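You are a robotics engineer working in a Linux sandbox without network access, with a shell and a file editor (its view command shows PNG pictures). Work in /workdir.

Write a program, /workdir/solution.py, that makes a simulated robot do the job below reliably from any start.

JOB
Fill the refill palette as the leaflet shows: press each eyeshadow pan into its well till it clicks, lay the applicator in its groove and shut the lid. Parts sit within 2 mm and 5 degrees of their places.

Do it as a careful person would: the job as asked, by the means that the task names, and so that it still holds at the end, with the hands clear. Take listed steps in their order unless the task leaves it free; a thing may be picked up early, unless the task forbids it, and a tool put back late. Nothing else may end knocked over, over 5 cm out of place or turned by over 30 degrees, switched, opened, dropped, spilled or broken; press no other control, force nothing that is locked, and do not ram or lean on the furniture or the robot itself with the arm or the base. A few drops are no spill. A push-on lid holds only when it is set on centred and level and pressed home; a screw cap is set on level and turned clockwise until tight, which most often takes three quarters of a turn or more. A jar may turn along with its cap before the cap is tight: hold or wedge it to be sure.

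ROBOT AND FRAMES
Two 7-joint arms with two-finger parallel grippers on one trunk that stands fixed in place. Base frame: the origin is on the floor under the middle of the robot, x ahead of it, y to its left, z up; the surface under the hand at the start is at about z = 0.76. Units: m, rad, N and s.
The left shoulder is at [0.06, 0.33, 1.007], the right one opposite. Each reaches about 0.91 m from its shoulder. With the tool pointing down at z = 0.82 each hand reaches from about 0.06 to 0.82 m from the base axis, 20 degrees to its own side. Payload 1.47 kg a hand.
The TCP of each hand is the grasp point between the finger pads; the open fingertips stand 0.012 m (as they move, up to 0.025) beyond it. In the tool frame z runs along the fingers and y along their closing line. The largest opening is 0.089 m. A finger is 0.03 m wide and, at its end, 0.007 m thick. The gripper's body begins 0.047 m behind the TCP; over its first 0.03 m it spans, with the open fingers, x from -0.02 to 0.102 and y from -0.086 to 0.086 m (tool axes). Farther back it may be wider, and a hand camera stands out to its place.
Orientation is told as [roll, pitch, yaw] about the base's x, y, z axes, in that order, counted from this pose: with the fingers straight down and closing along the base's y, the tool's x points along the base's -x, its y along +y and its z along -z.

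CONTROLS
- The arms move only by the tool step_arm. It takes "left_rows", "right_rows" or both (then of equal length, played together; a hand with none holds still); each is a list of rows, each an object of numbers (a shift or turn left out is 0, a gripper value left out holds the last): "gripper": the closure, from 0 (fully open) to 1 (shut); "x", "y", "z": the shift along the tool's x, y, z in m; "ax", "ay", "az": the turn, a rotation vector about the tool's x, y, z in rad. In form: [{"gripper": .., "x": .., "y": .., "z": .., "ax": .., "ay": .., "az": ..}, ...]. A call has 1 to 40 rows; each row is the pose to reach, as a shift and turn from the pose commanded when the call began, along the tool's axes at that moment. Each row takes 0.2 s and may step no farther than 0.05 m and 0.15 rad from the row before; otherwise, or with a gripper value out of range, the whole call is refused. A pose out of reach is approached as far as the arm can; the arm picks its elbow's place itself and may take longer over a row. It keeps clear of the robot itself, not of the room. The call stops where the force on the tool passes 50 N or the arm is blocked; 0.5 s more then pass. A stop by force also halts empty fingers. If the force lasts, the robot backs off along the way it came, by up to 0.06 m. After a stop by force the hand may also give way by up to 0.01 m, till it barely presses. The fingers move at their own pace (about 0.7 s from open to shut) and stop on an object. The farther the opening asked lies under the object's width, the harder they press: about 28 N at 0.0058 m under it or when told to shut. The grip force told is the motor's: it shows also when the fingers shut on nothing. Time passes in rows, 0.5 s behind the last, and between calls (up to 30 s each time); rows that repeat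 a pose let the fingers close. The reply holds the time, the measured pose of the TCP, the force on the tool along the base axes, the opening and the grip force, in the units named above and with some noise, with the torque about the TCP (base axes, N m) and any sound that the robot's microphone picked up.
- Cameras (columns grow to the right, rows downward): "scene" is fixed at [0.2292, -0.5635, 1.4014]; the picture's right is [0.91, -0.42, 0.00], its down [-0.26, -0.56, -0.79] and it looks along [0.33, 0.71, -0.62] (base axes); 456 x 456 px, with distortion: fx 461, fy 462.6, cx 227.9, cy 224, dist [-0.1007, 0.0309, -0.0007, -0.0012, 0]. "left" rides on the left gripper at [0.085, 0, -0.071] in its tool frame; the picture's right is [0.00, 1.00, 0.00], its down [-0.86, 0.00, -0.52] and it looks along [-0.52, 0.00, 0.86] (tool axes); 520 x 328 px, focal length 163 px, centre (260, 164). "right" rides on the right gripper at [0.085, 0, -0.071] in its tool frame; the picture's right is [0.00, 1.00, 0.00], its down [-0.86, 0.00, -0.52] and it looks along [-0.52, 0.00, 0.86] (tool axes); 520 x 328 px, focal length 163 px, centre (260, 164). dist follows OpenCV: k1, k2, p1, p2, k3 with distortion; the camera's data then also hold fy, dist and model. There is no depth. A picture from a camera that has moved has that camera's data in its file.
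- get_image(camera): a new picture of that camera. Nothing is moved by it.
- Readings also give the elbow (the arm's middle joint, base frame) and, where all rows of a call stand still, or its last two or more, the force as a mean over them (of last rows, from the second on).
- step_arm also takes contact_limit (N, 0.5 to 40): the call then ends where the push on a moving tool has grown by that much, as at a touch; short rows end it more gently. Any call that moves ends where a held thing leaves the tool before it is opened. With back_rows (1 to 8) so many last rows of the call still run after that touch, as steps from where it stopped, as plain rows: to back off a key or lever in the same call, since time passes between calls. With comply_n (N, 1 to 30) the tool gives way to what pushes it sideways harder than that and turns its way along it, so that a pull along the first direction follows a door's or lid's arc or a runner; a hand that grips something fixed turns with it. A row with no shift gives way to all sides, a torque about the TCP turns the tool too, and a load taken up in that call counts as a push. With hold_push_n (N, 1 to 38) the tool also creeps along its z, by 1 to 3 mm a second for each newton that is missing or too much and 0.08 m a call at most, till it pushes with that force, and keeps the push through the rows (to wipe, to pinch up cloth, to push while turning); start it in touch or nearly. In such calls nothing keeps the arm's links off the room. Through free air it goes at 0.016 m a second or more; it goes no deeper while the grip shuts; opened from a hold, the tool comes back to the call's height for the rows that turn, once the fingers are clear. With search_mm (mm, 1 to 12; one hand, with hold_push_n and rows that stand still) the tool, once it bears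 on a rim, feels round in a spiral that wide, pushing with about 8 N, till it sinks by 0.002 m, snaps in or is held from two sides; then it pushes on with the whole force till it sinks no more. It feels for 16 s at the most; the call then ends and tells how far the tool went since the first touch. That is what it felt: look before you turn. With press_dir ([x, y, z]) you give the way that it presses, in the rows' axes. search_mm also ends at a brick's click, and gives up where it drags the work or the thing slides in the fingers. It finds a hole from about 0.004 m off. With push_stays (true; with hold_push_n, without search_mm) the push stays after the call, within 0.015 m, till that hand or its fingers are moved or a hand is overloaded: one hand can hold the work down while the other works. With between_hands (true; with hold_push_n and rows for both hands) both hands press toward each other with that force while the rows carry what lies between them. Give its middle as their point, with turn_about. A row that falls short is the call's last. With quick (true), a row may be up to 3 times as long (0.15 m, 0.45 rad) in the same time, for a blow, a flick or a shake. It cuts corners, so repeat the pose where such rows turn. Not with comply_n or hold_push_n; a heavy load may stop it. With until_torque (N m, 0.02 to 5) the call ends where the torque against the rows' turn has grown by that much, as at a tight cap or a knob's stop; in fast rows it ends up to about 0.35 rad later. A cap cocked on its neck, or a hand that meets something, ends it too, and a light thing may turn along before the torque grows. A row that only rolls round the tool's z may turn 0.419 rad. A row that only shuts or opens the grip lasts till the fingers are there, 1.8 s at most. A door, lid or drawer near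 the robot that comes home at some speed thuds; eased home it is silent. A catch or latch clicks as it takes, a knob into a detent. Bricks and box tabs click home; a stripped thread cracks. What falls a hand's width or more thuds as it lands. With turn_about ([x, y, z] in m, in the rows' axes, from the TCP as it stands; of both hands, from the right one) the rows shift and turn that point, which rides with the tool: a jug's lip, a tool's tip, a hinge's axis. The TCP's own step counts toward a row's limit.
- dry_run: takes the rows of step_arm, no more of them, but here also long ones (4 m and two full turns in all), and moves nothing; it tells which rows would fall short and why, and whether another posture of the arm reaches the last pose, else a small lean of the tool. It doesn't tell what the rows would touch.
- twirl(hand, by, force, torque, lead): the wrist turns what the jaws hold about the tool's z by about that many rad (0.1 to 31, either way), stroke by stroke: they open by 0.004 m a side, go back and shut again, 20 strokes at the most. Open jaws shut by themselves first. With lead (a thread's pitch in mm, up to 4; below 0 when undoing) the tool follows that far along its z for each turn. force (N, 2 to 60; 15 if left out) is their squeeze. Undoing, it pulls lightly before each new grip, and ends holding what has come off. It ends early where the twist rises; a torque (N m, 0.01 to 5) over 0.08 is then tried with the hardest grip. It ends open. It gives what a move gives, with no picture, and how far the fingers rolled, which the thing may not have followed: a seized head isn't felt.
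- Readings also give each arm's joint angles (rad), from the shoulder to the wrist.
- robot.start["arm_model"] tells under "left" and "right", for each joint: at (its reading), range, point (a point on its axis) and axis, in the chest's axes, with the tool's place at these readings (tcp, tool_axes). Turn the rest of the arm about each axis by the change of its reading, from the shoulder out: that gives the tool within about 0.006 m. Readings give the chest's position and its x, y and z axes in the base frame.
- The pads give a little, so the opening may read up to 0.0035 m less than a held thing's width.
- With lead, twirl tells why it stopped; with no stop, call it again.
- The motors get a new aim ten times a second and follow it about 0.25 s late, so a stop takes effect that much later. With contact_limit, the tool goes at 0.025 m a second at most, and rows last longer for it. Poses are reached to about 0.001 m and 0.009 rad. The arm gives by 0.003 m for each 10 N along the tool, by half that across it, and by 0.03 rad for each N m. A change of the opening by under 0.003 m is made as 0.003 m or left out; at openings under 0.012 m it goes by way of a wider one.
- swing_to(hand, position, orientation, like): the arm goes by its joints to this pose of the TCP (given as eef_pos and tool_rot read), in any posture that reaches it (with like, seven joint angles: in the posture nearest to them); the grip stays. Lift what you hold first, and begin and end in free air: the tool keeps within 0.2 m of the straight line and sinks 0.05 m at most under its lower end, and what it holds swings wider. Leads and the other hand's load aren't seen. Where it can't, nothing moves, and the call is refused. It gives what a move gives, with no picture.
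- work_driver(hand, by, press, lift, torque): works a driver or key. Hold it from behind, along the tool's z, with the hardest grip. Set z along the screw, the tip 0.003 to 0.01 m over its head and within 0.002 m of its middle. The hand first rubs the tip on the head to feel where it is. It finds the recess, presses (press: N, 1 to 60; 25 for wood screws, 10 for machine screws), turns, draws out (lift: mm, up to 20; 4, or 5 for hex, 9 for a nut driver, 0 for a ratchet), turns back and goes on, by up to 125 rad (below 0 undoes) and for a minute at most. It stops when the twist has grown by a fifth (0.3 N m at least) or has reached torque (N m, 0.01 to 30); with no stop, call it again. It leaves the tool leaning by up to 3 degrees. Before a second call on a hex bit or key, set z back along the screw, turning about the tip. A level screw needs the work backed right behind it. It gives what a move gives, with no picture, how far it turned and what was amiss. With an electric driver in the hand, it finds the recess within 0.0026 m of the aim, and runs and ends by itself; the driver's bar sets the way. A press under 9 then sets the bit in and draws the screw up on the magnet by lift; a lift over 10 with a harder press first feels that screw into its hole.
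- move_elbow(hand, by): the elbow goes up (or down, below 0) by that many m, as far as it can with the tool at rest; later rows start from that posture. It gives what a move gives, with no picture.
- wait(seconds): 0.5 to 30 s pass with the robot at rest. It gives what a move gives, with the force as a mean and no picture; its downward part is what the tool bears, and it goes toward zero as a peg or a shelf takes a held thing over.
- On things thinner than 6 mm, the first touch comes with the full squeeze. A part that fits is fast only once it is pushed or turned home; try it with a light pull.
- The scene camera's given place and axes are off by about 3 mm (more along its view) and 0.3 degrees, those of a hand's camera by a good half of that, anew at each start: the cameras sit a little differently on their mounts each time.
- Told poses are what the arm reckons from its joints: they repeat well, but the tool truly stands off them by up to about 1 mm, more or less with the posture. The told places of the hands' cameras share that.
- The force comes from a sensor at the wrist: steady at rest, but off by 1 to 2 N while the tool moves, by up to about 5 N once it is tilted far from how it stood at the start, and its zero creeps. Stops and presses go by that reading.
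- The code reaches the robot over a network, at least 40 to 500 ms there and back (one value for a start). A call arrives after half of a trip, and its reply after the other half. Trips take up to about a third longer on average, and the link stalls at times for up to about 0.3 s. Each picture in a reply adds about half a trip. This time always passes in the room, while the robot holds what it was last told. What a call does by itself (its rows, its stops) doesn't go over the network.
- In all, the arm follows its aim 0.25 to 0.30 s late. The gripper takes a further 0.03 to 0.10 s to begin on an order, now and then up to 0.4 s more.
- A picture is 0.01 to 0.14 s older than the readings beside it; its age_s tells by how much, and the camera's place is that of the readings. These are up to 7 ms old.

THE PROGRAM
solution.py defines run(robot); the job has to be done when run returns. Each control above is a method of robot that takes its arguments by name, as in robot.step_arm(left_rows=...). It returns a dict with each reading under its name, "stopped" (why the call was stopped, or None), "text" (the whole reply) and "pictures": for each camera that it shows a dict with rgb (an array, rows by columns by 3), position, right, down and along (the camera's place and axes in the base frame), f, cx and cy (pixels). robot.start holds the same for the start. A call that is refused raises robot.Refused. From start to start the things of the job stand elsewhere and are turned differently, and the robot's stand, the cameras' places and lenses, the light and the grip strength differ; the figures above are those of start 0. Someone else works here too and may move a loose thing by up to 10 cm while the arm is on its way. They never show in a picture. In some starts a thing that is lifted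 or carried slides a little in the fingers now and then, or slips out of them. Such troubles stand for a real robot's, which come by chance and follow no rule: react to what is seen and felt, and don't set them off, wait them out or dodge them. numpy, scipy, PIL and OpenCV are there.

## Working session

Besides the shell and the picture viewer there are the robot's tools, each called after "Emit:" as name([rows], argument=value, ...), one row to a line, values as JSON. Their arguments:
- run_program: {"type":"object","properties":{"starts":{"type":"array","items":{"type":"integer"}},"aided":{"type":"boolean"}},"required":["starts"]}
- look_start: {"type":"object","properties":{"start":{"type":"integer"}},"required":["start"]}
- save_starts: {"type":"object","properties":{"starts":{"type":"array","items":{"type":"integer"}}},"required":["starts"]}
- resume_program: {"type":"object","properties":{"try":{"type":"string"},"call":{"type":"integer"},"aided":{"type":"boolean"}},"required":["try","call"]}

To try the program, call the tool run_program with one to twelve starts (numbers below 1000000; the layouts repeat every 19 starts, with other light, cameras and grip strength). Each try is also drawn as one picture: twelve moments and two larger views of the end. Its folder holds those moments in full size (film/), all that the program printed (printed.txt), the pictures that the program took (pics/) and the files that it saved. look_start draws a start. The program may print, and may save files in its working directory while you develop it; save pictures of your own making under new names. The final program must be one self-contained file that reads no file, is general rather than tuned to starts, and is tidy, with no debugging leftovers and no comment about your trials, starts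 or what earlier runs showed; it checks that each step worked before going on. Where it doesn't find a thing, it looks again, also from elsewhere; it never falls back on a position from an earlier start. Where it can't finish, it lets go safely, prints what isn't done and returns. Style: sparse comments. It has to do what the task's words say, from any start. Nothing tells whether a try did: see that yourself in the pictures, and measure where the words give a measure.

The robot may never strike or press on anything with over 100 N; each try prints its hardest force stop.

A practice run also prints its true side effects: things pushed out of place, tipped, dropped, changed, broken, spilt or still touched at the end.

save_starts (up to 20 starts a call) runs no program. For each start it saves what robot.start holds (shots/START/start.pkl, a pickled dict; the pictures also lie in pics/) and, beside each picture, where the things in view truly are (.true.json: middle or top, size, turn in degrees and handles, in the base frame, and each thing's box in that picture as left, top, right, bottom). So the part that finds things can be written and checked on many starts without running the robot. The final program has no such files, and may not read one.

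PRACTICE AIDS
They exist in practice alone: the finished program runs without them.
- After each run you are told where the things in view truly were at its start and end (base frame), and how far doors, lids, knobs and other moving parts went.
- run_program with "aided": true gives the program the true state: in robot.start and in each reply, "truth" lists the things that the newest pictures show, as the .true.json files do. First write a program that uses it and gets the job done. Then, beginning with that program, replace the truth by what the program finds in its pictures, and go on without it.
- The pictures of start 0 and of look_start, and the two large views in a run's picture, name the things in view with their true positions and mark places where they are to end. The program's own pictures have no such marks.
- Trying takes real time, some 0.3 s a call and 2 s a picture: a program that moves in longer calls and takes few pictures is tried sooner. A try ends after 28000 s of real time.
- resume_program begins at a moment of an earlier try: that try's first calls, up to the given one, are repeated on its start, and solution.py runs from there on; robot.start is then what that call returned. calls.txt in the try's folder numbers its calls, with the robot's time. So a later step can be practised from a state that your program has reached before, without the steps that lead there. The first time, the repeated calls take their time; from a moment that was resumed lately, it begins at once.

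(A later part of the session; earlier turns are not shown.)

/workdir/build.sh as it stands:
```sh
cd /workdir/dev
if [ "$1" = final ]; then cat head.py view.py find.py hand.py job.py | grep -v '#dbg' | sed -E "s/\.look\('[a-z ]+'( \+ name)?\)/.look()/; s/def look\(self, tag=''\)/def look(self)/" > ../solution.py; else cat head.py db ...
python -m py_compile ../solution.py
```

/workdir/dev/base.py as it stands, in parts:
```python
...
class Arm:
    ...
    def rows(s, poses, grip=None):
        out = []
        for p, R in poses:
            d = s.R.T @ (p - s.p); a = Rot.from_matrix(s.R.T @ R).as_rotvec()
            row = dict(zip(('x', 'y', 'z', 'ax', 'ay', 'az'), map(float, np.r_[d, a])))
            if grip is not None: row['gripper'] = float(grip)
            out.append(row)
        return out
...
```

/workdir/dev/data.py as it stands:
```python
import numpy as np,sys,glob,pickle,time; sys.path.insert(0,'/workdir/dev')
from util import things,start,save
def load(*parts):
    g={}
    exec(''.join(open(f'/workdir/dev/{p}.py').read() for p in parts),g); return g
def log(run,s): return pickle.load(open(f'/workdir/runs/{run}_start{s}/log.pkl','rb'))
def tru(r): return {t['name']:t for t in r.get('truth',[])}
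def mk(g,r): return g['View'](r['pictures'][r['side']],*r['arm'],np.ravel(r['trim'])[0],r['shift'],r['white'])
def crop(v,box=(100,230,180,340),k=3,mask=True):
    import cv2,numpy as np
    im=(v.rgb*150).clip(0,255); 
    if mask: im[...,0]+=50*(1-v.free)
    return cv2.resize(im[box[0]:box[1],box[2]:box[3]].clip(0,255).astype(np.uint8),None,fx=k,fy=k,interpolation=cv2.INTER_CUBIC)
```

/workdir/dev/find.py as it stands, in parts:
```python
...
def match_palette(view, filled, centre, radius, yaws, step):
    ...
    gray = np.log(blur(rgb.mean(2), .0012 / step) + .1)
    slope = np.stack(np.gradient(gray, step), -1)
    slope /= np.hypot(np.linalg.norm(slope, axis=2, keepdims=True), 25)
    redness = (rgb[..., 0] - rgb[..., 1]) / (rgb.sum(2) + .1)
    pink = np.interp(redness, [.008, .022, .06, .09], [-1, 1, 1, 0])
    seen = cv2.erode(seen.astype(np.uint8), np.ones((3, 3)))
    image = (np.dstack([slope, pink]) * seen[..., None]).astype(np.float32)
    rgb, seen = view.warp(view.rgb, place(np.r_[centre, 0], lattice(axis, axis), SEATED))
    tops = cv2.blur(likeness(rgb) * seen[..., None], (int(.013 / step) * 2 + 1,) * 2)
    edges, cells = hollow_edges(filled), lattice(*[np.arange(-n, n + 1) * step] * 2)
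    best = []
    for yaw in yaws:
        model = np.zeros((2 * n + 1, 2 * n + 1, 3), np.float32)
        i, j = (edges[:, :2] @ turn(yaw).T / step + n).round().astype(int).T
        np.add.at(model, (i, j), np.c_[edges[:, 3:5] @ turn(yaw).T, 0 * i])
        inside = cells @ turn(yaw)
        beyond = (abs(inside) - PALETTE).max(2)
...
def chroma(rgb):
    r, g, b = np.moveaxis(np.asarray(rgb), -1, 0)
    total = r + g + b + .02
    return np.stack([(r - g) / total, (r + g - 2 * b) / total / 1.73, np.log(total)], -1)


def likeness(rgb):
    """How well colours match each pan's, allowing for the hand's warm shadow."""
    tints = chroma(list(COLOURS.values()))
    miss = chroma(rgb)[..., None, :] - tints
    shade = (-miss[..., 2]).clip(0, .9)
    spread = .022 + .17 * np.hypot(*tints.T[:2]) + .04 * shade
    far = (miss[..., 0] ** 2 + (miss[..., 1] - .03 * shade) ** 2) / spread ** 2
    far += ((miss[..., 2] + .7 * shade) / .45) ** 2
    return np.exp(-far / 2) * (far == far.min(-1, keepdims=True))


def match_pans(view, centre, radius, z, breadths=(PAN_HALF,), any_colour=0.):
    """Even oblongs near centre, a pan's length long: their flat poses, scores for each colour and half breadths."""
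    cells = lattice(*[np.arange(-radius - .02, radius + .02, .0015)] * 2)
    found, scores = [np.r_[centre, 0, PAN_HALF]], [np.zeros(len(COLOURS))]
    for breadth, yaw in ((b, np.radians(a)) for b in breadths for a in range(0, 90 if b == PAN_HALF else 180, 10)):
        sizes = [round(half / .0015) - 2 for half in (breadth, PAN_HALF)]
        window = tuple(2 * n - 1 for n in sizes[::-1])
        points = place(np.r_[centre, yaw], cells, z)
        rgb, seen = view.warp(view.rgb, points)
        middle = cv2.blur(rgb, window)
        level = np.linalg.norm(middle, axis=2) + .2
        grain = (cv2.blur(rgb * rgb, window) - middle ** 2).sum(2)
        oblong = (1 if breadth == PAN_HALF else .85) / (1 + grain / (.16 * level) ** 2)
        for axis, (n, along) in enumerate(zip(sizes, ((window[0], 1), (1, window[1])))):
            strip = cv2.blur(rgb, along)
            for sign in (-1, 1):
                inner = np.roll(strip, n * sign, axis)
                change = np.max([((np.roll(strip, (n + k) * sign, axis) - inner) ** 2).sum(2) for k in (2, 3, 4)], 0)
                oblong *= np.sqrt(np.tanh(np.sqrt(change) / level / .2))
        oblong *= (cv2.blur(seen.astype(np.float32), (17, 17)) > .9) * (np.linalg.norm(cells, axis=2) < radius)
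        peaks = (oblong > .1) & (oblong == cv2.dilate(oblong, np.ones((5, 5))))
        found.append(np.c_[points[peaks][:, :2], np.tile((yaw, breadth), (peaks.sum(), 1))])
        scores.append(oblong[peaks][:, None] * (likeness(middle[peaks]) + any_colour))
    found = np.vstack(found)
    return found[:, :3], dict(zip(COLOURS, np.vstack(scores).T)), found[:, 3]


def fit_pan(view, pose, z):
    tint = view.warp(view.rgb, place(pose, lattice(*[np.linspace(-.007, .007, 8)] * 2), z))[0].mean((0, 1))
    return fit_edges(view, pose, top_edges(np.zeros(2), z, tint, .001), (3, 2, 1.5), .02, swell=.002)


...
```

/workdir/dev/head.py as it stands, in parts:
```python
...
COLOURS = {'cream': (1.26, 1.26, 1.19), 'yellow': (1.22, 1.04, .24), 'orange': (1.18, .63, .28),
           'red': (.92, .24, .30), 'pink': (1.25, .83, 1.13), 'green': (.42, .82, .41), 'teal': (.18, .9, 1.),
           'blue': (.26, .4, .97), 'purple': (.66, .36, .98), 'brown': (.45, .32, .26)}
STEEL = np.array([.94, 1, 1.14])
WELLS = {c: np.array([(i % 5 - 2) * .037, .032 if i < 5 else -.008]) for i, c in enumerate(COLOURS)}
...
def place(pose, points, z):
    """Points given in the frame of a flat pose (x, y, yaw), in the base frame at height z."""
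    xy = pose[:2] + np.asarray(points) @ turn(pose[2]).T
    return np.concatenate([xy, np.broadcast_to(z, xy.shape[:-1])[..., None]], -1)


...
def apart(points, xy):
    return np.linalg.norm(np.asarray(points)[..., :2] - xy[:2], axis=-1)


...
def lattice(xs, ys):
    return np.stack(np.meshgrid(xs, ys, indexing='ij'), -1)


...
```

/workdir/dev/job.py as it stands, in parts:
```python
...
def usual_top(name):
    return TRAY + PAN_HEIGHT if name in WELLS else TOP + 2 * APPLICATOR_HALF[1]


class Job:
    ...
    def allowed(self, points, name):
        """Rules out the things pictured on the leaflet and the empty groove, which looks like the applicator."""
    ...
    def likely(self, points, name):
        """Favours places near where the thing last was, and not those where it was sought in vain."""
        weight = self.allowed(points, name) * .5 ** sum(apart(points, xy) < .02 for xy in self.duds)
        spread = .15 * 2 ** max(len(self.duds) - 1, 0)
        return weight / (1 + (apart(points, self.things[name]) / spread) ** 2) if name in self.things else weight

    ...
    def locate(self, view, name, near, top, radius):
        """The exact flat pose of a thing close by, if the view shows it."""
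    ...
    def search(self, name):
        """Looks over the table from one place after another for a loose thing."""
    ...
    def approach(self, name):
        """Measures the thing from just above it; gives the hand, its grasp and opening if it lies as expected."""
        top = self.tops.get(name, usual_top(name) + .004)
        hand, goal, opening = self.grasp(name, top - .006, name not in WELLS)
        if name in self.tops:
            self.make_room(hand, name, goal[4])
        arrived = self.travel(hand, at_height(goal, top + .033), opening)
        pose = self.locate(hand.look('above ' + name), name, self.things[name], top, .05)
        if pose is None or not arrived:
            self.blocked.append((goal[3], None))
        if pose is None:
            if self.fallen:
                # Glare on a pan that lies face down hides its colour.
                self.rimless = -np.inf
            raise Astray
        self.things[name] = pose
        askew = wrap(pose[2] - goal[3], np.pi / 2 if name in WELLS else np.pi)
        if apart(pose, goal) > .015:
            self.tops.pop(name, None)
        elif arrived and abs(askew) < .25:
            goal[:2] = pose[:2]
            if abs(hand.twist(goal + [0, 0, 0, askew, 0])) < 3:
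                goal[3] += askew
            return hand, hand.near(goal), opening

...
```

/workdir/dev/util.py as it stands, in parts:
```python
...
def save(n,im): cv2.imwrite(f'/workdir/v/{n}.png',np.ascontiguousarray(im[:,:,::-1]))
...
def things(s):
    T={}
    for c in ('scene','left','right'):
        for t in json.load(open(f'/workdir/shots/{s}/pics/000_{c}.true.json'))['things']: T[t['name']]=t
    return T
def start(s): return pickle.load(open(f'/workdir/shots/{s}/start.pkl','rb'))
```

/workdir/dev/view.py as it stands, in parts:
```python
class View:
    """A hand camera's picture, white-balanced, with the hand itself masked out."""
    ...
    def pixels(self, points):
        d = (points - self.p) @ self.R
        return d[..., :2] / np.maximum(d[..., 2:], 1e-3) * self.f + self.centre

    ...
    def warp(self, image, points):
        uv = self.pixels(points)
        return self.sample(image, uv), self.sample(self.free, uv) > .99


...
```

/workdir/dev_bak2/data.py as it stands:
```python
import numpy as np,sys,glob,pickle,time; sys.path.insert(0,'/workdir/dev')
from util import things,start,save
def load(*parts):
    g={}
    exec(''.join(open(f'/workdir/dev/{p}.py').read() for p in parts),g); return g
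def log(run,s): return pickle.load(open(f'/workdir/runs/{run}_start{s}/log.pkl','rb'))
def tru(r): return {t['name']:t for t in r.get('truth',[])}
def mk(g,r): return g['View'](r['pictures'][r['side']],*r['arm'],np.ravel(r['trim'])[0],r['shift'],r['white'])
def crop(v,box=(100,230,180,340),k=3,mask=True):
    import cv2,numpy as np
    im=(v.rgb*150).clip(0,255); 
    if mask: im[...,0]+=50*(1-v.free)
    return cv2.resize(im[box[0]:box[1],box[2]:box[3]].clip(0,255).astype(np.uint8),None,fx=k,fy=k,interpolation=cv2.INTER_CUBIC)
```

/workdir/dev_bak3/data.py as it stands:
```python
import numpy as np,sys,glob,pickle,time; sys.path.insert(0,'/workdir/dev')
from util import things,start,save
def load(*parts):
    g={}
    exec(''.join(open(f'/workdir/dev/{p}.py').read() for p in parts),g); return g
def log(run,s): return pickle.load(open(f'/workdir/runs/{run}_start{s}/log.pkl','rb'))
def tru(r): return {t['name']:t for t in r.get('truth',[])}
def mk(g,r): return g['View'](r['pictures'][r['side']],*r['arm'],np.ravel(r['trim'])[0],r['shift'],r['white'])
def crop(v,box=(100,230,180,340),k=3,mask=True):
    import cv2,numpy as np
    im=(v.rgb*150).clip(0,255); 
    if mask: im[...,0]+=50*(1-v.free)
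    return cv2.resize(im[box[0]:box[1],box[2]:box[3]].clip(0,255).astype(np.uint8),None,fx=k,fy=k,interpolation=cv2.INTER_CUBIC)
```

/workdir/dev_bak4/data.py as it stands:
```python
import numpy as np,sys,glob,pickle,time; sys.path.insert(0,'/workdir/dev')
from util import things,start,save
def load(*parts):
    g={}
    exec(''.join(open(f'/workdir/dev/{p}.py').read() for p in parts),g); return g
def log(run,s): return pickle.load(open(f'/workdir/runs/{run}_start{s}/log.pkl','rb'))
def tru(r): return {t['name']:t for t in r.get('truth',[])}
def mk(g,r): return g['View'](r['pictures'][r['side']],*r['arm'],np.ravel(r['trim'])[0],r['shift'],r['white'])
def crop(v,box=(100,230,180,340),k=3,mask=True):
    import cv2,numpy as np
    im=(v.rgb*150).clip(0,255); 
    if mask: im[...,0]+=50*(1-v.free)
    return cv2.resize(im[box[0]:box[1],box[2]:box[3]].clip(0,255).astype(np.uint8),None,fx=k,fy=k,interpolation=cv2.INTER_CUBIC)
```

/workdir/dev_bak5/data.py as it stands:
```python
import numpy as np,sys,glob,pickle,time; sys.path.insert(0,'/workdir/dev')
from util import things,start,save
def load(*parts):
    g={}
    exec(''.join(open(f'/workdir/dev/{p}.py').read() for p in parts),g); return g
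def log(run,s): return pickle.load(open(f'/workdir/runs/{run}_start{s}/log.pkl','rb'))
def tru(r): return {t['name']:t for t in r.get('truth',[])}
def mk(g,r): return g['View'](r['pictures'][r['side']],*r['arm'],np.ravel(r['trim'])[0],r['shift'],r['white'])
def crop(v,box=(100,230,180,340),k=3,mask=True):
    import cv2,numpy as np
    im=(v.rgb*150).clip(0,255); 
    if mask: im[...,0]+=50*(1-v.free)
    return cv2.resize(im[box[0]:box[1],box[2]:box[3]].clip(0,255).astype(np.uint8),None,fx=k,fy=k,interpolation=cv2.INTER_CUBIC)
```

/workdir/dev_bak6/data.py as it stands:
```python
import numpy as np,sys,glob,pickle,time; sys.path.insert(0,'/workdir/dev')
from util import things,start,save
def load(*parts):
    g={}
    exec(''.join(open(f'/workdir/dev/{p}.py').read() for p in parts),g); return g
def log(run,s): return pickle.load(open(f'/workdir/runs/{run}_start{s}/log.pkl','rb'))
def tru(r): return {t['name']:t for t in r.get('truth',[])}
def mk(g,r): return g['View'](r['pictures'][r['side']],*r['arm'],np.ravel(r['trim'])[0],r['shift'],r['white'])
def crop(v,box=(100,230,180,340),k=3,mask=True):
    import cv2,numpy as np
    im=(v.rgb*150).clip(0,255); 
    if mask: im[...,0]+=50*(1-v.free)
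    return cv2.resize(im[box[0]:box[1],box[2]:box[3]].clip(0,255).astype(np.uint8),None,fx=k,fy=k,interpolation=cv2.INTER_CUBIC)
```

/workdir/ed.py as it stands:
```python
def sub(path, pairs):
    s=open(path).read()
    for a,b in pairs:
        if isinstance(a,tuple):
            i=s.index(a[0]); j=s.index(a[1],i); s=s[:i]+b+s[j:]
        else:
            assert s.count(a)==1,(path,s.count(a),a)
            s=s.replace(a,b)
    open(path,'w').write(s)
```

```bash
cd /workdir && cp dev/find.py dev/find_old.py && python - <<'E'
from ed import sub
sub('dev/find.py',[
(("def likeness(rgb):","    shade = (-miss"),
'''def likeness(rgb, white):
    """How well colours match each pan's and not the palette's, allowing for overexposure and the hand's warm shadow."""
    tints, rgb = np.array([*COLOURS.values(), BLUSH]), rgb[..., None, :]
    burnt = ((rgb * white - 246) / 7).clip(0, 1)
    gain = (rgb / tints.clip(.8)).max(-1, keepdims=True)
    rgb, tints = rgb + burnt * (gain * tints - rgb).clip(0), chroma(tints)
    miss = chroma(rgb) - tints
'''),
("    return np.exp(-far / 2) * (far == far.min(-1, keepdims=True))","    return (np.exp(-far / 2) * (far == far.min(-1, keepdims=True)))[..., :-1]"),
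("likeness(rgb) * seen","likeness(rgb, view.white) * seen"),
("likeness(middle[peaks])","likeness(middle[peaks], view.white)"),
])
sub('dev/head.py',[("STEEL = np.array([.94, 1, 1.14])","STEEL, BLUSH = np.array([.94, 1, 1.14]), (1.1, .97, 1.)")])
E
cat > t26.py <<'E'
import sys; sys.path.insert(0,'dev')
from data import *
import types,glob,re
from multiprocessing import Pool
N,O=load('head','view','find','hand'),load('head','view','find_old','hand')
def one(a):
    d,k=a
    run,s=d[5:8],int(d.split('start')[1]); L=log(run,s); T=things(s%19) if 0 else None
    import json
    T={}
    for f in glob.glob(f'shots/{s%19}/pics/*.true.json'):
        j=json.load(open(f)); T.update({t['name']:t for t in (j if isinstance(j,list) else j['things'])})
    out=[]
    for G in (O,N):
        g=types.SimpleNamespace(**G); true={c:0 for c in g.COLOURS}; false=dict(true); foot,axes=L[5][1]['leaflet']
        for tag,r in L[:4]:
            p=dict(r['pictures'][r['side']]); p['rgb']=(p['rgb']*k).clip(0,255)
            w=np.median(L[r['side']=='right'][1]['pictures'][r['side']]['rgb'][:164:4,::4].reshape(-1,3),0)
            v=g.View(p,*r['arm'],0.,r['shift'],(w*k).clip(0,255).astype(np.float32))
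            poses,sc,_=g.match_pans(v,np.array([.6,1.2*v.p[1]]),.28,.777)
            dd=(g.place(np.zeros(3),poses[:,:2],.779)-foot)@axes; ok=(dd[:,2]<-.01)|(abs(dd[:,0])>.24)
            for c in sc:
                t=T.get(c+' eyeshadow pan')
                if t is None: true[c]=np.nan; false[c]=np.nan; continue
                near=g.apart(poses,np.array(t['centre']))<.014
                true[c]=max(true[c],(sc[c]*near).max()); false[c]=max(false[c],(sc[c]*~near*ok).max())
        out.append([list(true.values()),list(false.values())])
    return np.array(out)
if __name__=='__main__':
    np.set_printoptions(precision=2,suppress=True,linewidth=200)
    D=sorted(glob.glob('runs/043_*')+glob.glob('runs/038_*')+glob.glob('runs/030_*')+glob.glob('runs/028_*')+glob.glob('runs/027_*'))
    print(list(N['COLOURS']))
    for k in map(float,sys.argv[1:]):
        DD=[d for d in D if k<=1 or '043' not in d and '115' not in d]
        with Pool(4) as P: R=np.array(P.map(one,[(d,k) for d in DD]))
        for i,n in enumerate(('old','new')):
            print(k,n,'true min',np.nanmin(R[:,i,0],0),'false max',np.nanmax(R[:,i,1],0),'wrong',(R[:,i,1]>np.maximum(R[:,i,0],.38)).sum(0),'missed',(R[:,i,0]<.38).sum(0))
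        for j in np.argsort(np.nan_to_num(R[:,1,0,0]-R[:,1,1,0],nan=1))[:4]: print('  ',DD[j],R[j,:,:,0].ravel())
E
nproc; time python t26.py 1 1.3 2>&1 | tail -20
```

```text
2
['cream', 'yellow', 'orange', 'red', 'pink', 'green', 'teal', 'blue', 'purple', 'brown']
1.0 old true min [0.04 0.68 0.62 0.57 0.12 0.63 0.37 0.78 0.71 0.27] false max [0.59 0.12 0.09 0.11 0.39 0.14 0.12 0.09 0.14 0.51] wrong [2 0 0 0 0 0 0 0 0 0] missed [3 0 0 0 1 0 1 0 0 5]
1.0 new true min [0.57 0.68 0.62 0.57 0.55 0.63 0.37 0.78 0.71 0.25] false max [0.59 0.12 0.09 0.11 0.39 0.14 0.12 0.09 0.14 0.51] wrong [0 0 0 0 0 0 0 0 0 0] missed [0 0 0 0 0 0 1 0 0 5]
   runs/038_start115 [0.04 0.46 0.57 0.46]
   runs/028_start80 [0.73 0.59 0.73 0.59]
   runs/030_start89 [0.62 0.5  0.62 0.36]
   runs/030_start95 [0.58 0.45 0.78 0.41]
1.3 old true min [0.04 0.46 0.4  0.61 0.11 0.61 0.37 0.78 0.77 0.29] false max [0.58 0.12 0.09 0.07 0.39 0.14 0.12 0.09 0.14 0.51] wrong [18  0  0  0  1  0  0  0  0  0] missed [22  0  0  0 20  0  1  0  0  3]
1.3 new true min [0.17 0.66 0.43 0.61 0.5  0.61 0.37 0.78 0.77 0.29] false max [0.58 0.12 0.13 0.07 0.39 0.14 0.12 0.09 0.14 0.51] wrong [1 0 0 0 0 0 0 0 0 0] missed [1 0 0 0 0 0 1 0 0 3]
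   runs/028_start77 [0.41 0.48 0.17 0.48]
   runs/028_start80 [0.12 0.58 0.65 0.58]
   runs/030_start96 [0.15 0.46 0.74 0.46]
   runs/030_start95 [0.09 0.45 0.64 0.33]
real	3m16.409s
user	5m50.129s
sys	0m11.290s
```

```bash
cd /workdir && cat > t27.py <<'E'
import sys; sys.path.insert(0,'dev')
from data import *
import types,glob,json,cv2
from multiprocessing import Pool
G=load('head','view','find','hand'); g=types.SimpleNamespace(**G)
def one(d):
    run,s=d[5:8],int(d.split('start')[1]); L=log(run,s); T={}
    for f in glob.glob(f'shots/{s%19}/pics/*.true.json'):
        j=json.load(open(f)); T.update({t['name']:t for t in (j if isinstance(j,list) else j['things'])})
    foot,axes=L[5][1]['leaflet']; out=[]
    best={}
    for k,(tag,r) in enumerate(L[:4]):
        v=mk(G,r); poses,sc,_=g.match_pans(v,np.array([.6,1.2*v.p[1]]),.28,.777)
        dd=(g.place(np.zeros(3),poses[:,:2],.779)-foot)@axes; ok=(dd[:,2]<-.01)|(abs(dd[:,0])>.24)
        for c in ('cream','brown','pink'):
            near=g.apart(poses,np.array(T[c+' eyeshadow pan']['centre']))<.014
            for kind,m in (('F',~near*ok),('T',near)):
                i=(sc[c]*m).argmax(); val=(sc[c]*m)[i]
                u=v.pixels(g.place(poses[i],[0,0],.777)); im=cv2.getRectSubPix(r['pictures'][r['side']]['rgb'],(50,50),tuple(map(float,u)))
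                rgb=v.warp(v.rgb,g.place(poses[i],g.lattice(*[np.linspace(-.008,.008,8)]*2),.777))[0].mean((0,1))
                if val>=best.get((c,kind),(0,))[0]: best[c,kind]=(val,f'{s}:{k} {c[:2]}{kind} {val:.2f}',im,g.chroma(rgb))
    return [b for (c,kind),b in best.items() if (kind=='F' and b[0]>.33) or (kind=='T' and b[0]<.45)]
if __name__=='__main__':
    D=sorted(glob.glob('runs/043_*')+glob.glob('runs/038_*')+glob.glob('runs/030_*')+glob.glob('runs/028_*')+glob.glob('runs/027_*'))
    with Pool(2) as P: R=sum(P.map(one,D),[])
    R.sort(key=lambda b:(b[1].split()[1],-b[0])); ims=[]
    for val,lab,im,ch in R[:40]:
        im=cv2.resize(im,(150,150),interpolation=cv2.INTER_CUBIC); cv2.putText(im,lab,(2,12),0,.42,(0,0,255),1); cv2.putText(im,'%.1f %.1f %.2f'%(ch[0]*100,ch[1]*100,ch[2]),(2,145),0,.42,(0,0,255),1); cv2.circle(im,(75,75),2,(255,0,0)); ims.append(im)
    while len(ims)%10: ims.append(ims[0]*0)
    print(len(R)); save('a',np.vstack([np.hstack(ims[i:i+10]) for i in range(0,len(ims),10)]))
E
python t27.py
```

```text
34
```

View /workdir/v/a.png

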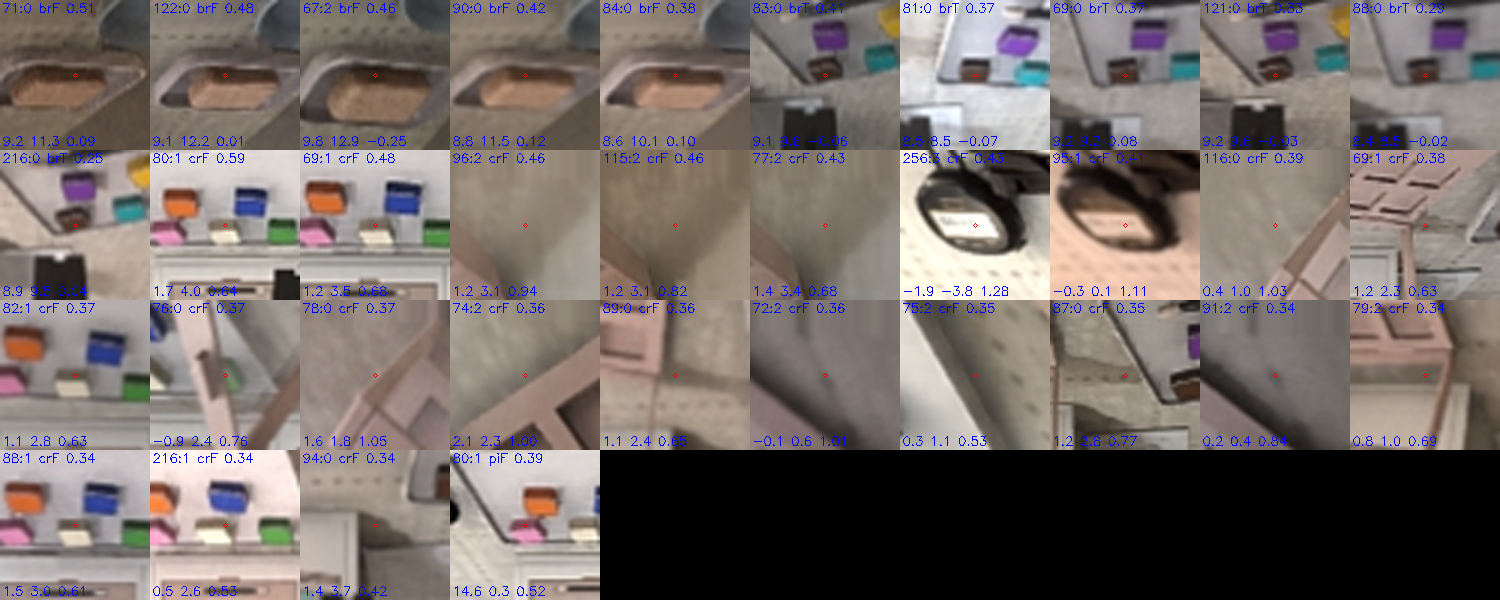

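```bash
cd /workdir && cat > t28.py <<'E'
import sys; sys.path.insert(0,'dev')
from data import *
import types,glob,json,cv2,pickle
from multiprocessing import Pool
GS=[load('head','dbg','view',f,'hand','job') for f in sys.argv[1].split(',')]
for G in GS: G['error']=lambda *a,G=G: G['OUT'].append(a)
def view(g,r,top):
    k=max(top/r['white'].max(),1) if top>100 else top/r['white'].max()
    p=dict(r['pictures'][r['side']]); p['rgb']=(p['rgb']*k+(np.random.default_rng(0).normal(0,2,p['rgb'].shape) if top<100 else 0)).clip(0,255).round()
    return g.View(p,*r['arm'],np.ravel(r['trim'])[0],r['shift'],(r['white']*k).clip(0,255))
def one(d):
    L=pickle.load(open(d+'/log.pkl','rb')); rows=[]
    for k,(tag,r) in enumerate(L[:-1]):
        if tag.startswith('above') and L[k+1][0].startswith('gripped') and tag.split()[1] in ('cream','pink','yellow','applicator'):
            name=tag.split()[1]; ref=None
            for i,G in enumerate(GS):
                g=types.SimpleNamespace(**G); j=g.Job.__new__(g.Job); j.palette,j.leaflet,j.lifted=r['pal'],r['leaflet'],set()
                for top in TOPS:
                    v=view(g,r,top); j.locate(v,name,r['arm'][0],g.usual_top(name),.05); _,pose,score=G['OUT'][-1]
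                    if ref is None: ref=pose
                    rows.append((name,i,top,score,np.linalg.norm((pose-ref)[:2])*1000,d[-8:],k))
    return rows
TOPS=(101,230,255)
if __name__=='__main__':
    D=sorted(glob.glob('runs/043_*')+glob.glob('runs/038_*')+glob.glob('runs/030_*')+glob.glob('runs/028_*'))
    with Pool(2) as P: R=sum(P.map(one,D),[])
    for name in ('cream','pink','yellow','applicator'):
        for i in range(len(GS)):
            for top in TOPS:
                S=[r for r in R if r[:3]==(name,i,top)]; sc=np.array([r[3] for r in S]); e=np.array([r[4] for r in S]); ok=sc>.23
                print(name,i,top,len(S),'lost',(~ok).sum(),'score q10 %.2f med %.2f'%(np.percentile(sc,10),np.median(sc)),'err med %.2f max %.2f'%(np.median(e[ok]),e[ok].max()),'>1.2mm',(e[ok]>1.2).sum(),[r[5:] for r in S if r[3]<=.23 or r[4]>1.2][:4] if i==len(GS)-1 else '')
E
time python t28.py find_old,find
```

```text
cream 0 101 29 lost 0 score q10 0.41 med 0.70 err med 0.00 max 0.00 >1.2mm 0 
cream 0 230 29 lost 6 score q10 0.07 med 0.51 err med 0.11 max 1.49 >1.2mm 1 
cream 0 255 29 lost 11 score q10 0.05 med 0.34 err med 0.27 max 1.47 >1.2mm 2 
cream 1 101 29 lost 0 score q10 0.42 med 0.70 err med 0.00 max 0.00 >1.2mm 0 []
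cream 1 230 29 lost 5 score q10 0.08 med 0.59 err med 0.12 max 1.49 >1.2mm 1 [('_start79', 8), ('_start81', 8), ('_start82', 8), ('_start84', 8)]
cream 1 255 29 lost 8 score q10 0.05 med 0.42 err med 0.37 max 2.20 >1.2mm 4 [('_start76', 6), ('_start79', 8), ('_start80', 8), ('_start81', 8)]
pink 0 101 28 lost 0 score q10 0.62 med 0.73 err med 0.00 max 0.00 >1.2mm 0 
pink 0 230 28 lost 3 score q10 0.23 med 0.64 err med 0.15 max 0.50 >1.2mm 0 
pink 0 255 28 lost 6 score q10 0.15 med 0.41 err med 0.18 max 1.79 >1.2mm 2 
pink 1 101 28 lost 0 score q10 0.62 med 0.73 err med 0.00 max 0.00 >1.2mm 0 []
pink 1 230 28 lost 0 score q10 0.47 med 0.65 err med 0.14 max 1.61 >1.2mm 1 [('start230', 22)]
pink 1 255 28 lost 0 score q10 0.41 med 0.55 err med 0.19 max 1.85 >1.2mm 3 [('_start96', 22), ('start200', 24), ('start230', 22)]
yellow 0 101 32 lost 0 score q10 0.52 med 0.78 err med 0.00 max 0.00 >1.2mm 0 
yellow 0 230 32 lost 0 score q10 0.52 med 0.77 err med 0.03 max 0.19 >1.2mm 0 
yellow 0 255 32 lost 0 score q10 0.52 med 0.74 err med 0.08 max 0.27 >1.2mm 0 
yellow 1 101 32 lost 0 score q10 0.52 med 0.78 err med 0.00 max 0.00 >1.2mm 0 []
yellow 1 230 32 lost 0 score q10 0.52 med 0.78 err med 0.03 max 0.19 >1.2mm 0 []
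yellow 1 255 32 lost 0 score q10 0.52 med 0.79 err med 0.08 max 0.27 >1.2mm 0 []
applicator 0 101 27 lost 0 score q10 0.36 med 0.60 err med 0.00 max 0.00 >1.2mm 0 
applicator 0 230 27 lost 0 score q10 0.36 med 0.60 err med 0.00 max 0.00 >1.2mm 0 
applicator 0 255 27 lost 0 score q10 0.35 med 0.60 err med 0.00 max 0.00 >1.2mm 0 
applicator 1 101 27 lost 0 score q10 0.36 med 0.60 err med 0.00 max 0.00 >1.2mm 0 []
applicator 1 230 27 lost 0 score q10 0.36 med 0.60 err med 0.00 max 0.00 >1.2mm 0 []
applicator 1 255 27 lost 0 score q10 0.35 med 0.60 err med 0.00 max 0.00 >1.2mm 0 []
real	1m19.452s
user	2m19.251s
sys	0m1.202s
```

```bash
cd /workdir && cat > t29.py <<'E'
import sys; sys.argv[1:]=['find']+sys.argv[1:]
from t28 import *
G=GS[0]; g=types.SimpleNamespace(**G); ims=[]
np.set_printoptions(precision=2,suppress=True)
for d,k,top in [('028_start79',8,230),('028_start81',8,230),('028_start82',8,230),('028_start84',8,230),('028_start76',6,255),('028_start80',8,255),('043_start256',33,101),('038_start115',25,101)]:
    import glob as gl
    d=gl.glob('runs/0*_'+d.split('_')[1])[-1] if not gl.glob('runs/'+d) else 'runs/'+d
    tag,r=pickle.load(open(d+'/log.pkl','rb'))[k]; v=view(g,r,top)
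    poses,sc,_=g.match_pans(v,r['arm'][0][:2],.02,.777); b=sc['cream'].argmax()
    pose,n,share,sw=g.fit_pan(v,poses[b],.777)
    tint=v.warp(v.rgb,g.place(poses[b],g.lattice(*[np.linspace(-.007,.007,8)]*2),.777))[0].mean((0,1))
    print(d,tag,'match %.2f share %.2f swell %.1f'%(sc['cream'][b],share,sw*1000),tint*v.white,tint)
    u=v.pixels(g.place(poses[b],[0,0],.777)); im=cv2.getRectSubPix((v.rgb*v.white).astype(np.uint8),(64,64),tuple(map(float,u)))
    im=cv2.resize(im,(384,384),interpolation=cv2.INTER_CUBIC)
    c=(v.pixels(g.place(pose,np.array([[-1,-1],[-1,1],[1,1],[1,-1]])*(.0127+sw),.777))-u)*6+191.5
    for q in c: cv2.circle(im,tuple(q.round().astype(int).tolist()),2,(255,0,0),-1)
    ims.append(im)
save('a',np.vstack([np.hstack(ims[:4]),np.hstack(ims[4:])]))
E
python t29.py
```

```text
runs/028_start79 above cream match 0.29 share 0.79 swell -0.0 [255.   255.   240.23] [1.11 1.18 1.24]
runs/028_start81 above cream match 0.20 share 0.86 swell -0.3 [255.   250.29 226.89] [1.11 1.19 1.14]
runs/028_start82 above cream match 0.16 share 0.25 swell 0.6 [254.95 254.72 252.  ] [1.11 1.17 1.24]
runs/028_start84 above cream match 0.87 share 0.82 swell -0.6 [255.   251.47 222.88] [1.11 1.2  1.14]
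runs/028_start76 above cream match 0.21 share 0.76 swell -1.2 [255.   254.98 234.14] [1.   1.11 1.12]
runs/028_start80 above cream match 0.87 share 0.64 swell -0.0 [255.   254.73 236.93] [1.   1.05 1.05]
runs/043_start256 above cream match 0.44 share 0.96 swell -0.0 [254.64 254.25 230.35] [1.13 1.2  1.19]
runs/038_start115 above cream match 0.57 share 0.93 swell 0.6 [253.43 245.44 211.19] [1.01 1.04 0.99]
```

View /workdir/v/a.png

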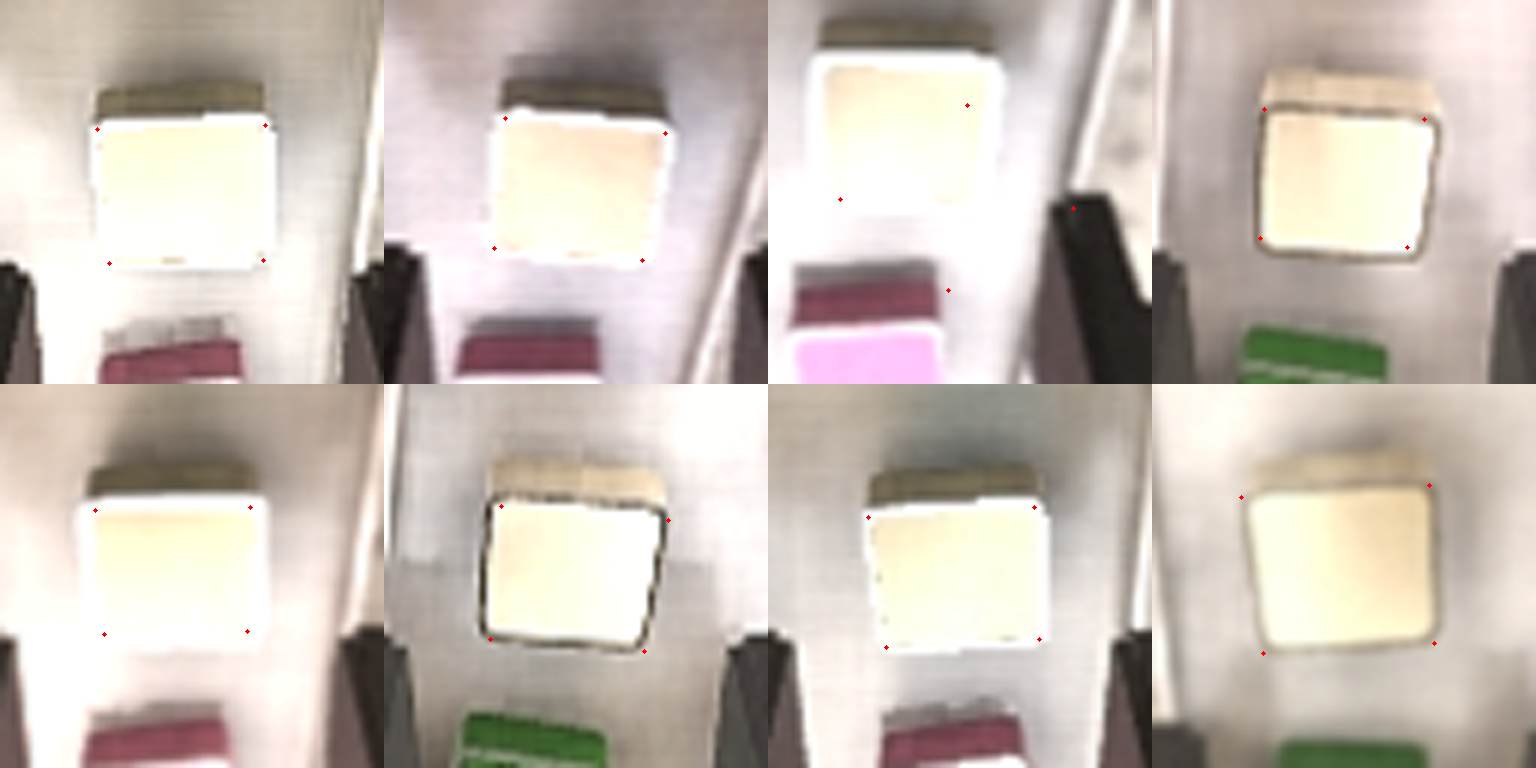

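```bash
cd /workdir && python - <<'E'
from ed import sub
sub('dev/job.py',[
("""                self.rimless = -np.inf
            raise Astray
""","""                self.rimless = -np.inf
            if len(self.blocked) > 1:
                raise Astray
            return self.search(name)
"""),
("""        \"\"\"Favours places near where the thing last was, and not those where it was sought in vain.\"\"\"
        weight = self.allowed(points, name) * .5 ** sum(apart(points, xy) < .02 for xy in self.duds)
""","""        \"\"\"Favours places near where the thing last was, but not those of others or where it was sought in vain.\"\"\"
        weight = self.allowed(points, name) * .5 ** sum(apart(points, xy) < .02 for xy in self.duds)
        weight *= .3 ** sum(apart(points, pose) < .01 for other, pose in self.things.items() if other != name)
"""),
])
E
cat > t30.py <<'E'
import sys; sys.argv[1:]=['find']
from t28 import *
G=GS[0]; g=types.SimpleNamespace(**G)
for d in ('038_start115','043_start256','043_start216'):
    L=pickle.load(open('runs/'+d+'/log.pkl','rb')); T={}; out=[]
    for k,(tag,r) in enumerate(L[:80]):
        T.update(tru(r))
        if r['filled']: break
        if not tag.startswith(('search','over')): continue
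        v=mk(G,r); t=np.array(T['cream eyeshadow pan']['centre']); foot,axes=r['leaflet']
        poses,sc,_=g.match_pans(v,r['arm'][0][:2]-[.03,0],.25,.777)
        dd=(g.place(np.zeros(3),poses[:,:2],.779)-foot)@axes; ok=(dd[:,2]<-.01)|(abs(dd[:,0])>.24)
        near=g.apart(poses,t)<.008; f=sc['cream']*ok*(g.apart(poses,t)>.02)
        out.append('%d%s:%.2f/%.2f'%(k,tag[0]+r['side'][0],(sc['cream']*near).max(),f.max()))
    print(d,' '.join(out[:36]))
E
python t30.py; sh build.sh
```

```text
038_start115 9sl:0.00/0.24 10sl:0.00/0.23 11sl:0.00/0.23 12sl:0.00/0.43 13ol:0.00/0.33 14sl:0.00/0.20 15sl:0.00/0.26 16sl:0.47/0.48 17or:0.00/0.38 18sr:0.44/0.24 19sl:0.00/0.22 20sl:0.53/0.36 21sl:0.41/0.33 22sr:0.48/0.23 23sr:0.32/0.40 24or:0.40/0.32
043_start256 9sl:0.00/0.18 10sl:0.00/0.20 11ol:0.00/0.20 12sl:0.00/0.16 13sl:0.00/0.16 14sl:0.52/0.23 15ol:0.00/0.45 16sl:0.00/0.29 17sl:0.66/0.23 18sl:0.50/0.24 19sl:0.00/0.16 20sl:0.00/0.20 21sl:0.00/0.28 22ol:0.00/0.27 23sl:0.00/0.22 24sl:0.63/0.23 25sl:0.00/0.18 26sl:0.47/0.27 27sl:0.00/0.19 28sl:0.00/0.27 29sl:0.00/0.27 30sr:0.78/0.41 31sr:0.67/0.16 32or:0.77/0.40 34sr:0.86/0.27 35sr:0.79/0.22 36sr:0.76/0.48 37sl:0.59/0.26 38sr:0.73/0.17 39sl:0.64/0.25 40sl:0.00/0.15 41sl:0.00/0.25 42sl:0.00/0.25 43sl:0.00/0.24 44ol:0.00/0.39 45sl:0.00/0.18
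043_start216 6sl:0.00/0.23 7sr:0.63/0.31 8or:0.00/0.39 9sr:0.00/0.27 10sl:0.00/0.23 11sl:0.00/0.21 12or:0.00/0.32 19sr:0.00/0.24 20sl:0.00/0.20 21sl:0.00/0.26 22or:0.00/0.29 23sr:0.00/0.37 24sl:0.00/0.21 25sl:0.00/0.27 26sl:0.00/0.23 27sr:0.00/0.35 28sr:0.52/0.36 29or:0.00/0.27 30sr:0.00/0.23 31sl:0.00/0.21 32sl:0.00/0.25 33sl:0.00/0.25 34sr:0.67/0.28 35sr:0.00/0.19 36sr:0.35/0.36 37sl:0.00/0.31 38sl:0.00/0.20 39or:0.00/0.40 40sr:0.00/0.25 41sl:0.00/0.25 42sl:0.00/0.20 43sr:0.43/0.37 44sl:0.00/0.24 45sr:0.70/0.31 46sr:0.00/0.17 47sl:0.00/0.27
```

Emit:
save_starts(starts=[260,261,262,263,264,265,266,267,268,269,270,271,272,273,274,275,276,277,278,279])

```text
shots/260: start.pkl, pics/000_scene.true.json, pics/000_right.true.json, pics/000_left.true.json
shots/261: start.pkl, pics/000_scene.true.json, pics/000_right.true.json, pics/000_left.true.json
shots/262: start.pkl, pics/000_scene.true.json, pics/000_right.true.json, pics/000_left.true.json
shots/263: start.pkl, pics/000_scene.true.json, pics/000_right.true.json, pics/000_left.true.json
shots/264: start.pkl, pics/000_scene.true.json, pics/000_right.true.json, pics/000_left.true.json
shots/265: start.pkl, pics/000_scene.true.json, pics/000_right.true.json, pics/000_left.true.json
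shots/266: start.pkl, pics/000_scene.true.json, pics/000_right.true.json, pics/000_left.true.json
shots/267: start.pkl, pics/000_scene.true.json, pics/000_right.true.json, pics/000_left.true.json
shots/268: start.pkl, pics/000_scene.true.json, pics/000_right.true.json, pics/000_left.true.json
shots/269: start.pkl, pics/000_scene.true.json, pics/000_right.true.json, pics/000_left.true.json
shots/270: start.pkl, pics/000_scene.true.json, pics/000_right.true.json, pics/000_left.true.json
shots/271: start.pkl, pics/000_scene.true.json, pics/000_right.true.json, pics/000_left.true.json
shots/272: start.pkl, pics/000_scene.true.json, pics/000_right.true.json, pics/000_left.true.json
shots/273: start.pkl, pics/000_scene.true.json, pics/000_right.true.json, pics/000_left.true.json
shots/274: start.pkl, pics/000_scene.true.json, pics/000_right.true.json, pics/000_left.true.json
shots/275: start.pkl, pics/000_scene.true.json, pics/000_right.true.json, pics/000_left.true.json
shots/276: start.pkl, pics/000_scene.true.json, pics/000_right.true.json, pics/000_left.true.json
shots/277: start.pkl, pics/000_scene.true.json, pics/000_right.true.json, pics/000_left.true.json
shots/278: start.pkl, pics/000_scene.true.json, pics/000_right.true.json, pics/000_left.true.json
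shots/279: start.pkl, pics/000_scene.true.json, pics/000_right.true.json, pics/000_left.true.json
```

Emit:
save_starts(starts=[280,281,282,283,284,285,286,287,288,289,290,291,292,293,294,295,296,297,298,299])

```text
shots/280: start.pkl, pics/000_scene.true.json, pics/000_right.true.json, pics/000_left.true.json
shots/281: start.pkl, pics/000_scene.true.json, pics/000_right.true.json, pics/000_left.true.json
shots/282: start.pkl, pics/000_scene.true.json, pics/000_right.true.json, pics/000_left.true.json
shots/283: start.pkl, pics/000_scene.true.json, pics/000_right.true.json, pics/000_left.true.json
shots/284: start.pkl, pics/000_scene.true.json, pics/000_right.true.json, pics/000_left.true.json
shots/285: start.pkl, pics/000_scene.true.json, pics/000_right.true.json, pics/000_left.true.json
shots/286: start.pkl, pics/000_scene.true.json, pics/000_right.true.json, pics/000_left.true.json
shots/287: start.pkl, pics/000_scene.true.json, pics/000_right.true.json, pics/000_left.true.json
shots/288: start.pkl, pics/000_scene.true.json, pics/000_right.true.json, pics/000_left.true.json
shots/289: start.pkl, pics/000_scene.true.json, pics/000_right.true.json, pics/000_left.true.json
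shots/290: start.pkl, pics/000_scene.true.json, pics/000_right.true.json, pics/000_left.true.json
shots/291: start.pkl, pics/000_scene.true.json, pics/000_right.true.json, pics/000_left.true.json
shots/292: start.pkl, pics/000_scene.true.json, pics/000_right.true.json, pics/000_left.true.json
shots/293: start.pkl, pics/000_scene.true.json, pics/000_right.true.json, pics/000_left.true.json
shots/294: start.pkl, pics/000_scene.true.json, pics/000_right.true.json, pics/000_left.true.json
shots/295: start.pkl, pics/000_scene.true.json, pics/000_right.true.json, pics/000_left.true.json
shots/296: start.pkl, pics/000_scene.true.json, pics/000_right.true.json, pics/000_left.true.json
shots/297: start.pkl, pics/000_scene.true.json, pics/000_right.true.json, pics/000_left.true.json
shots/298: start.pkl, pics/000_scene.true.json, pics/000_right.true.json, pics/000_left.true.json
shots/299: start.pkl, pics/000_scene.true.json, pics/000_right.true.json, pics/000_left.true.json
```

```bash
cd /workdir && python - <<'E'
import glob,pickle,numpy as np
R={}
for f in glob.glob('shots/*/start.pkl'):
    s=int(f.split('/')[1]); d=pickle.load(open(f,'rb'))
    for c in ('left','right'):
        R[s,c]=np.percentile(d['pictures'][c]['rgb'][150:270,170:350].reshape(-1,3),70,axis=0)
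for c in ('left','right'):
    S=sorted((s for s,k in R if k==c),key=lambda s:-R[s,c].max())
    print(c,'bright',[(s,int(R[s,c].max())) for s in S[:9]],'dark',[(s,int(R[s,c].max())) for s in S[-5:]])
    S.sort(key=lambda s:R[s,c][0]/R[s,c][2]); print(' cast',[(s,round(float(R[s,c][0]/R[s,c][2]),2)) for s in S[:3]+S[-3:]])
E
```

```text
left bright [(225, 195), (115, 188), (15, 188), (266, 184), (278, 182), (241, 182), (282, 181), (218, 181), (216, 180)] dark [(253, 91), (290, 91), (221, 90), (295, 87), (244, 81)]
 cast [(13, 0.97), (223, 0.99), (226, 1.0), (11, 1.35), (214, 1.36), (275, 1.41)]
right bright [(256, 251), (261, 241), (289, 240), (216, 238), (200, 236), (115, 236), (280, 236), (263, 233), (230, 229)] dark [(222, 156), (1, 153), (290, 148), (296, 139), (267, 130)]
 cast [(272, 0.93), (230, 0.98), (257, 0.98), (8, 1.27), (12, 1.29), (250, 1.33)]
```

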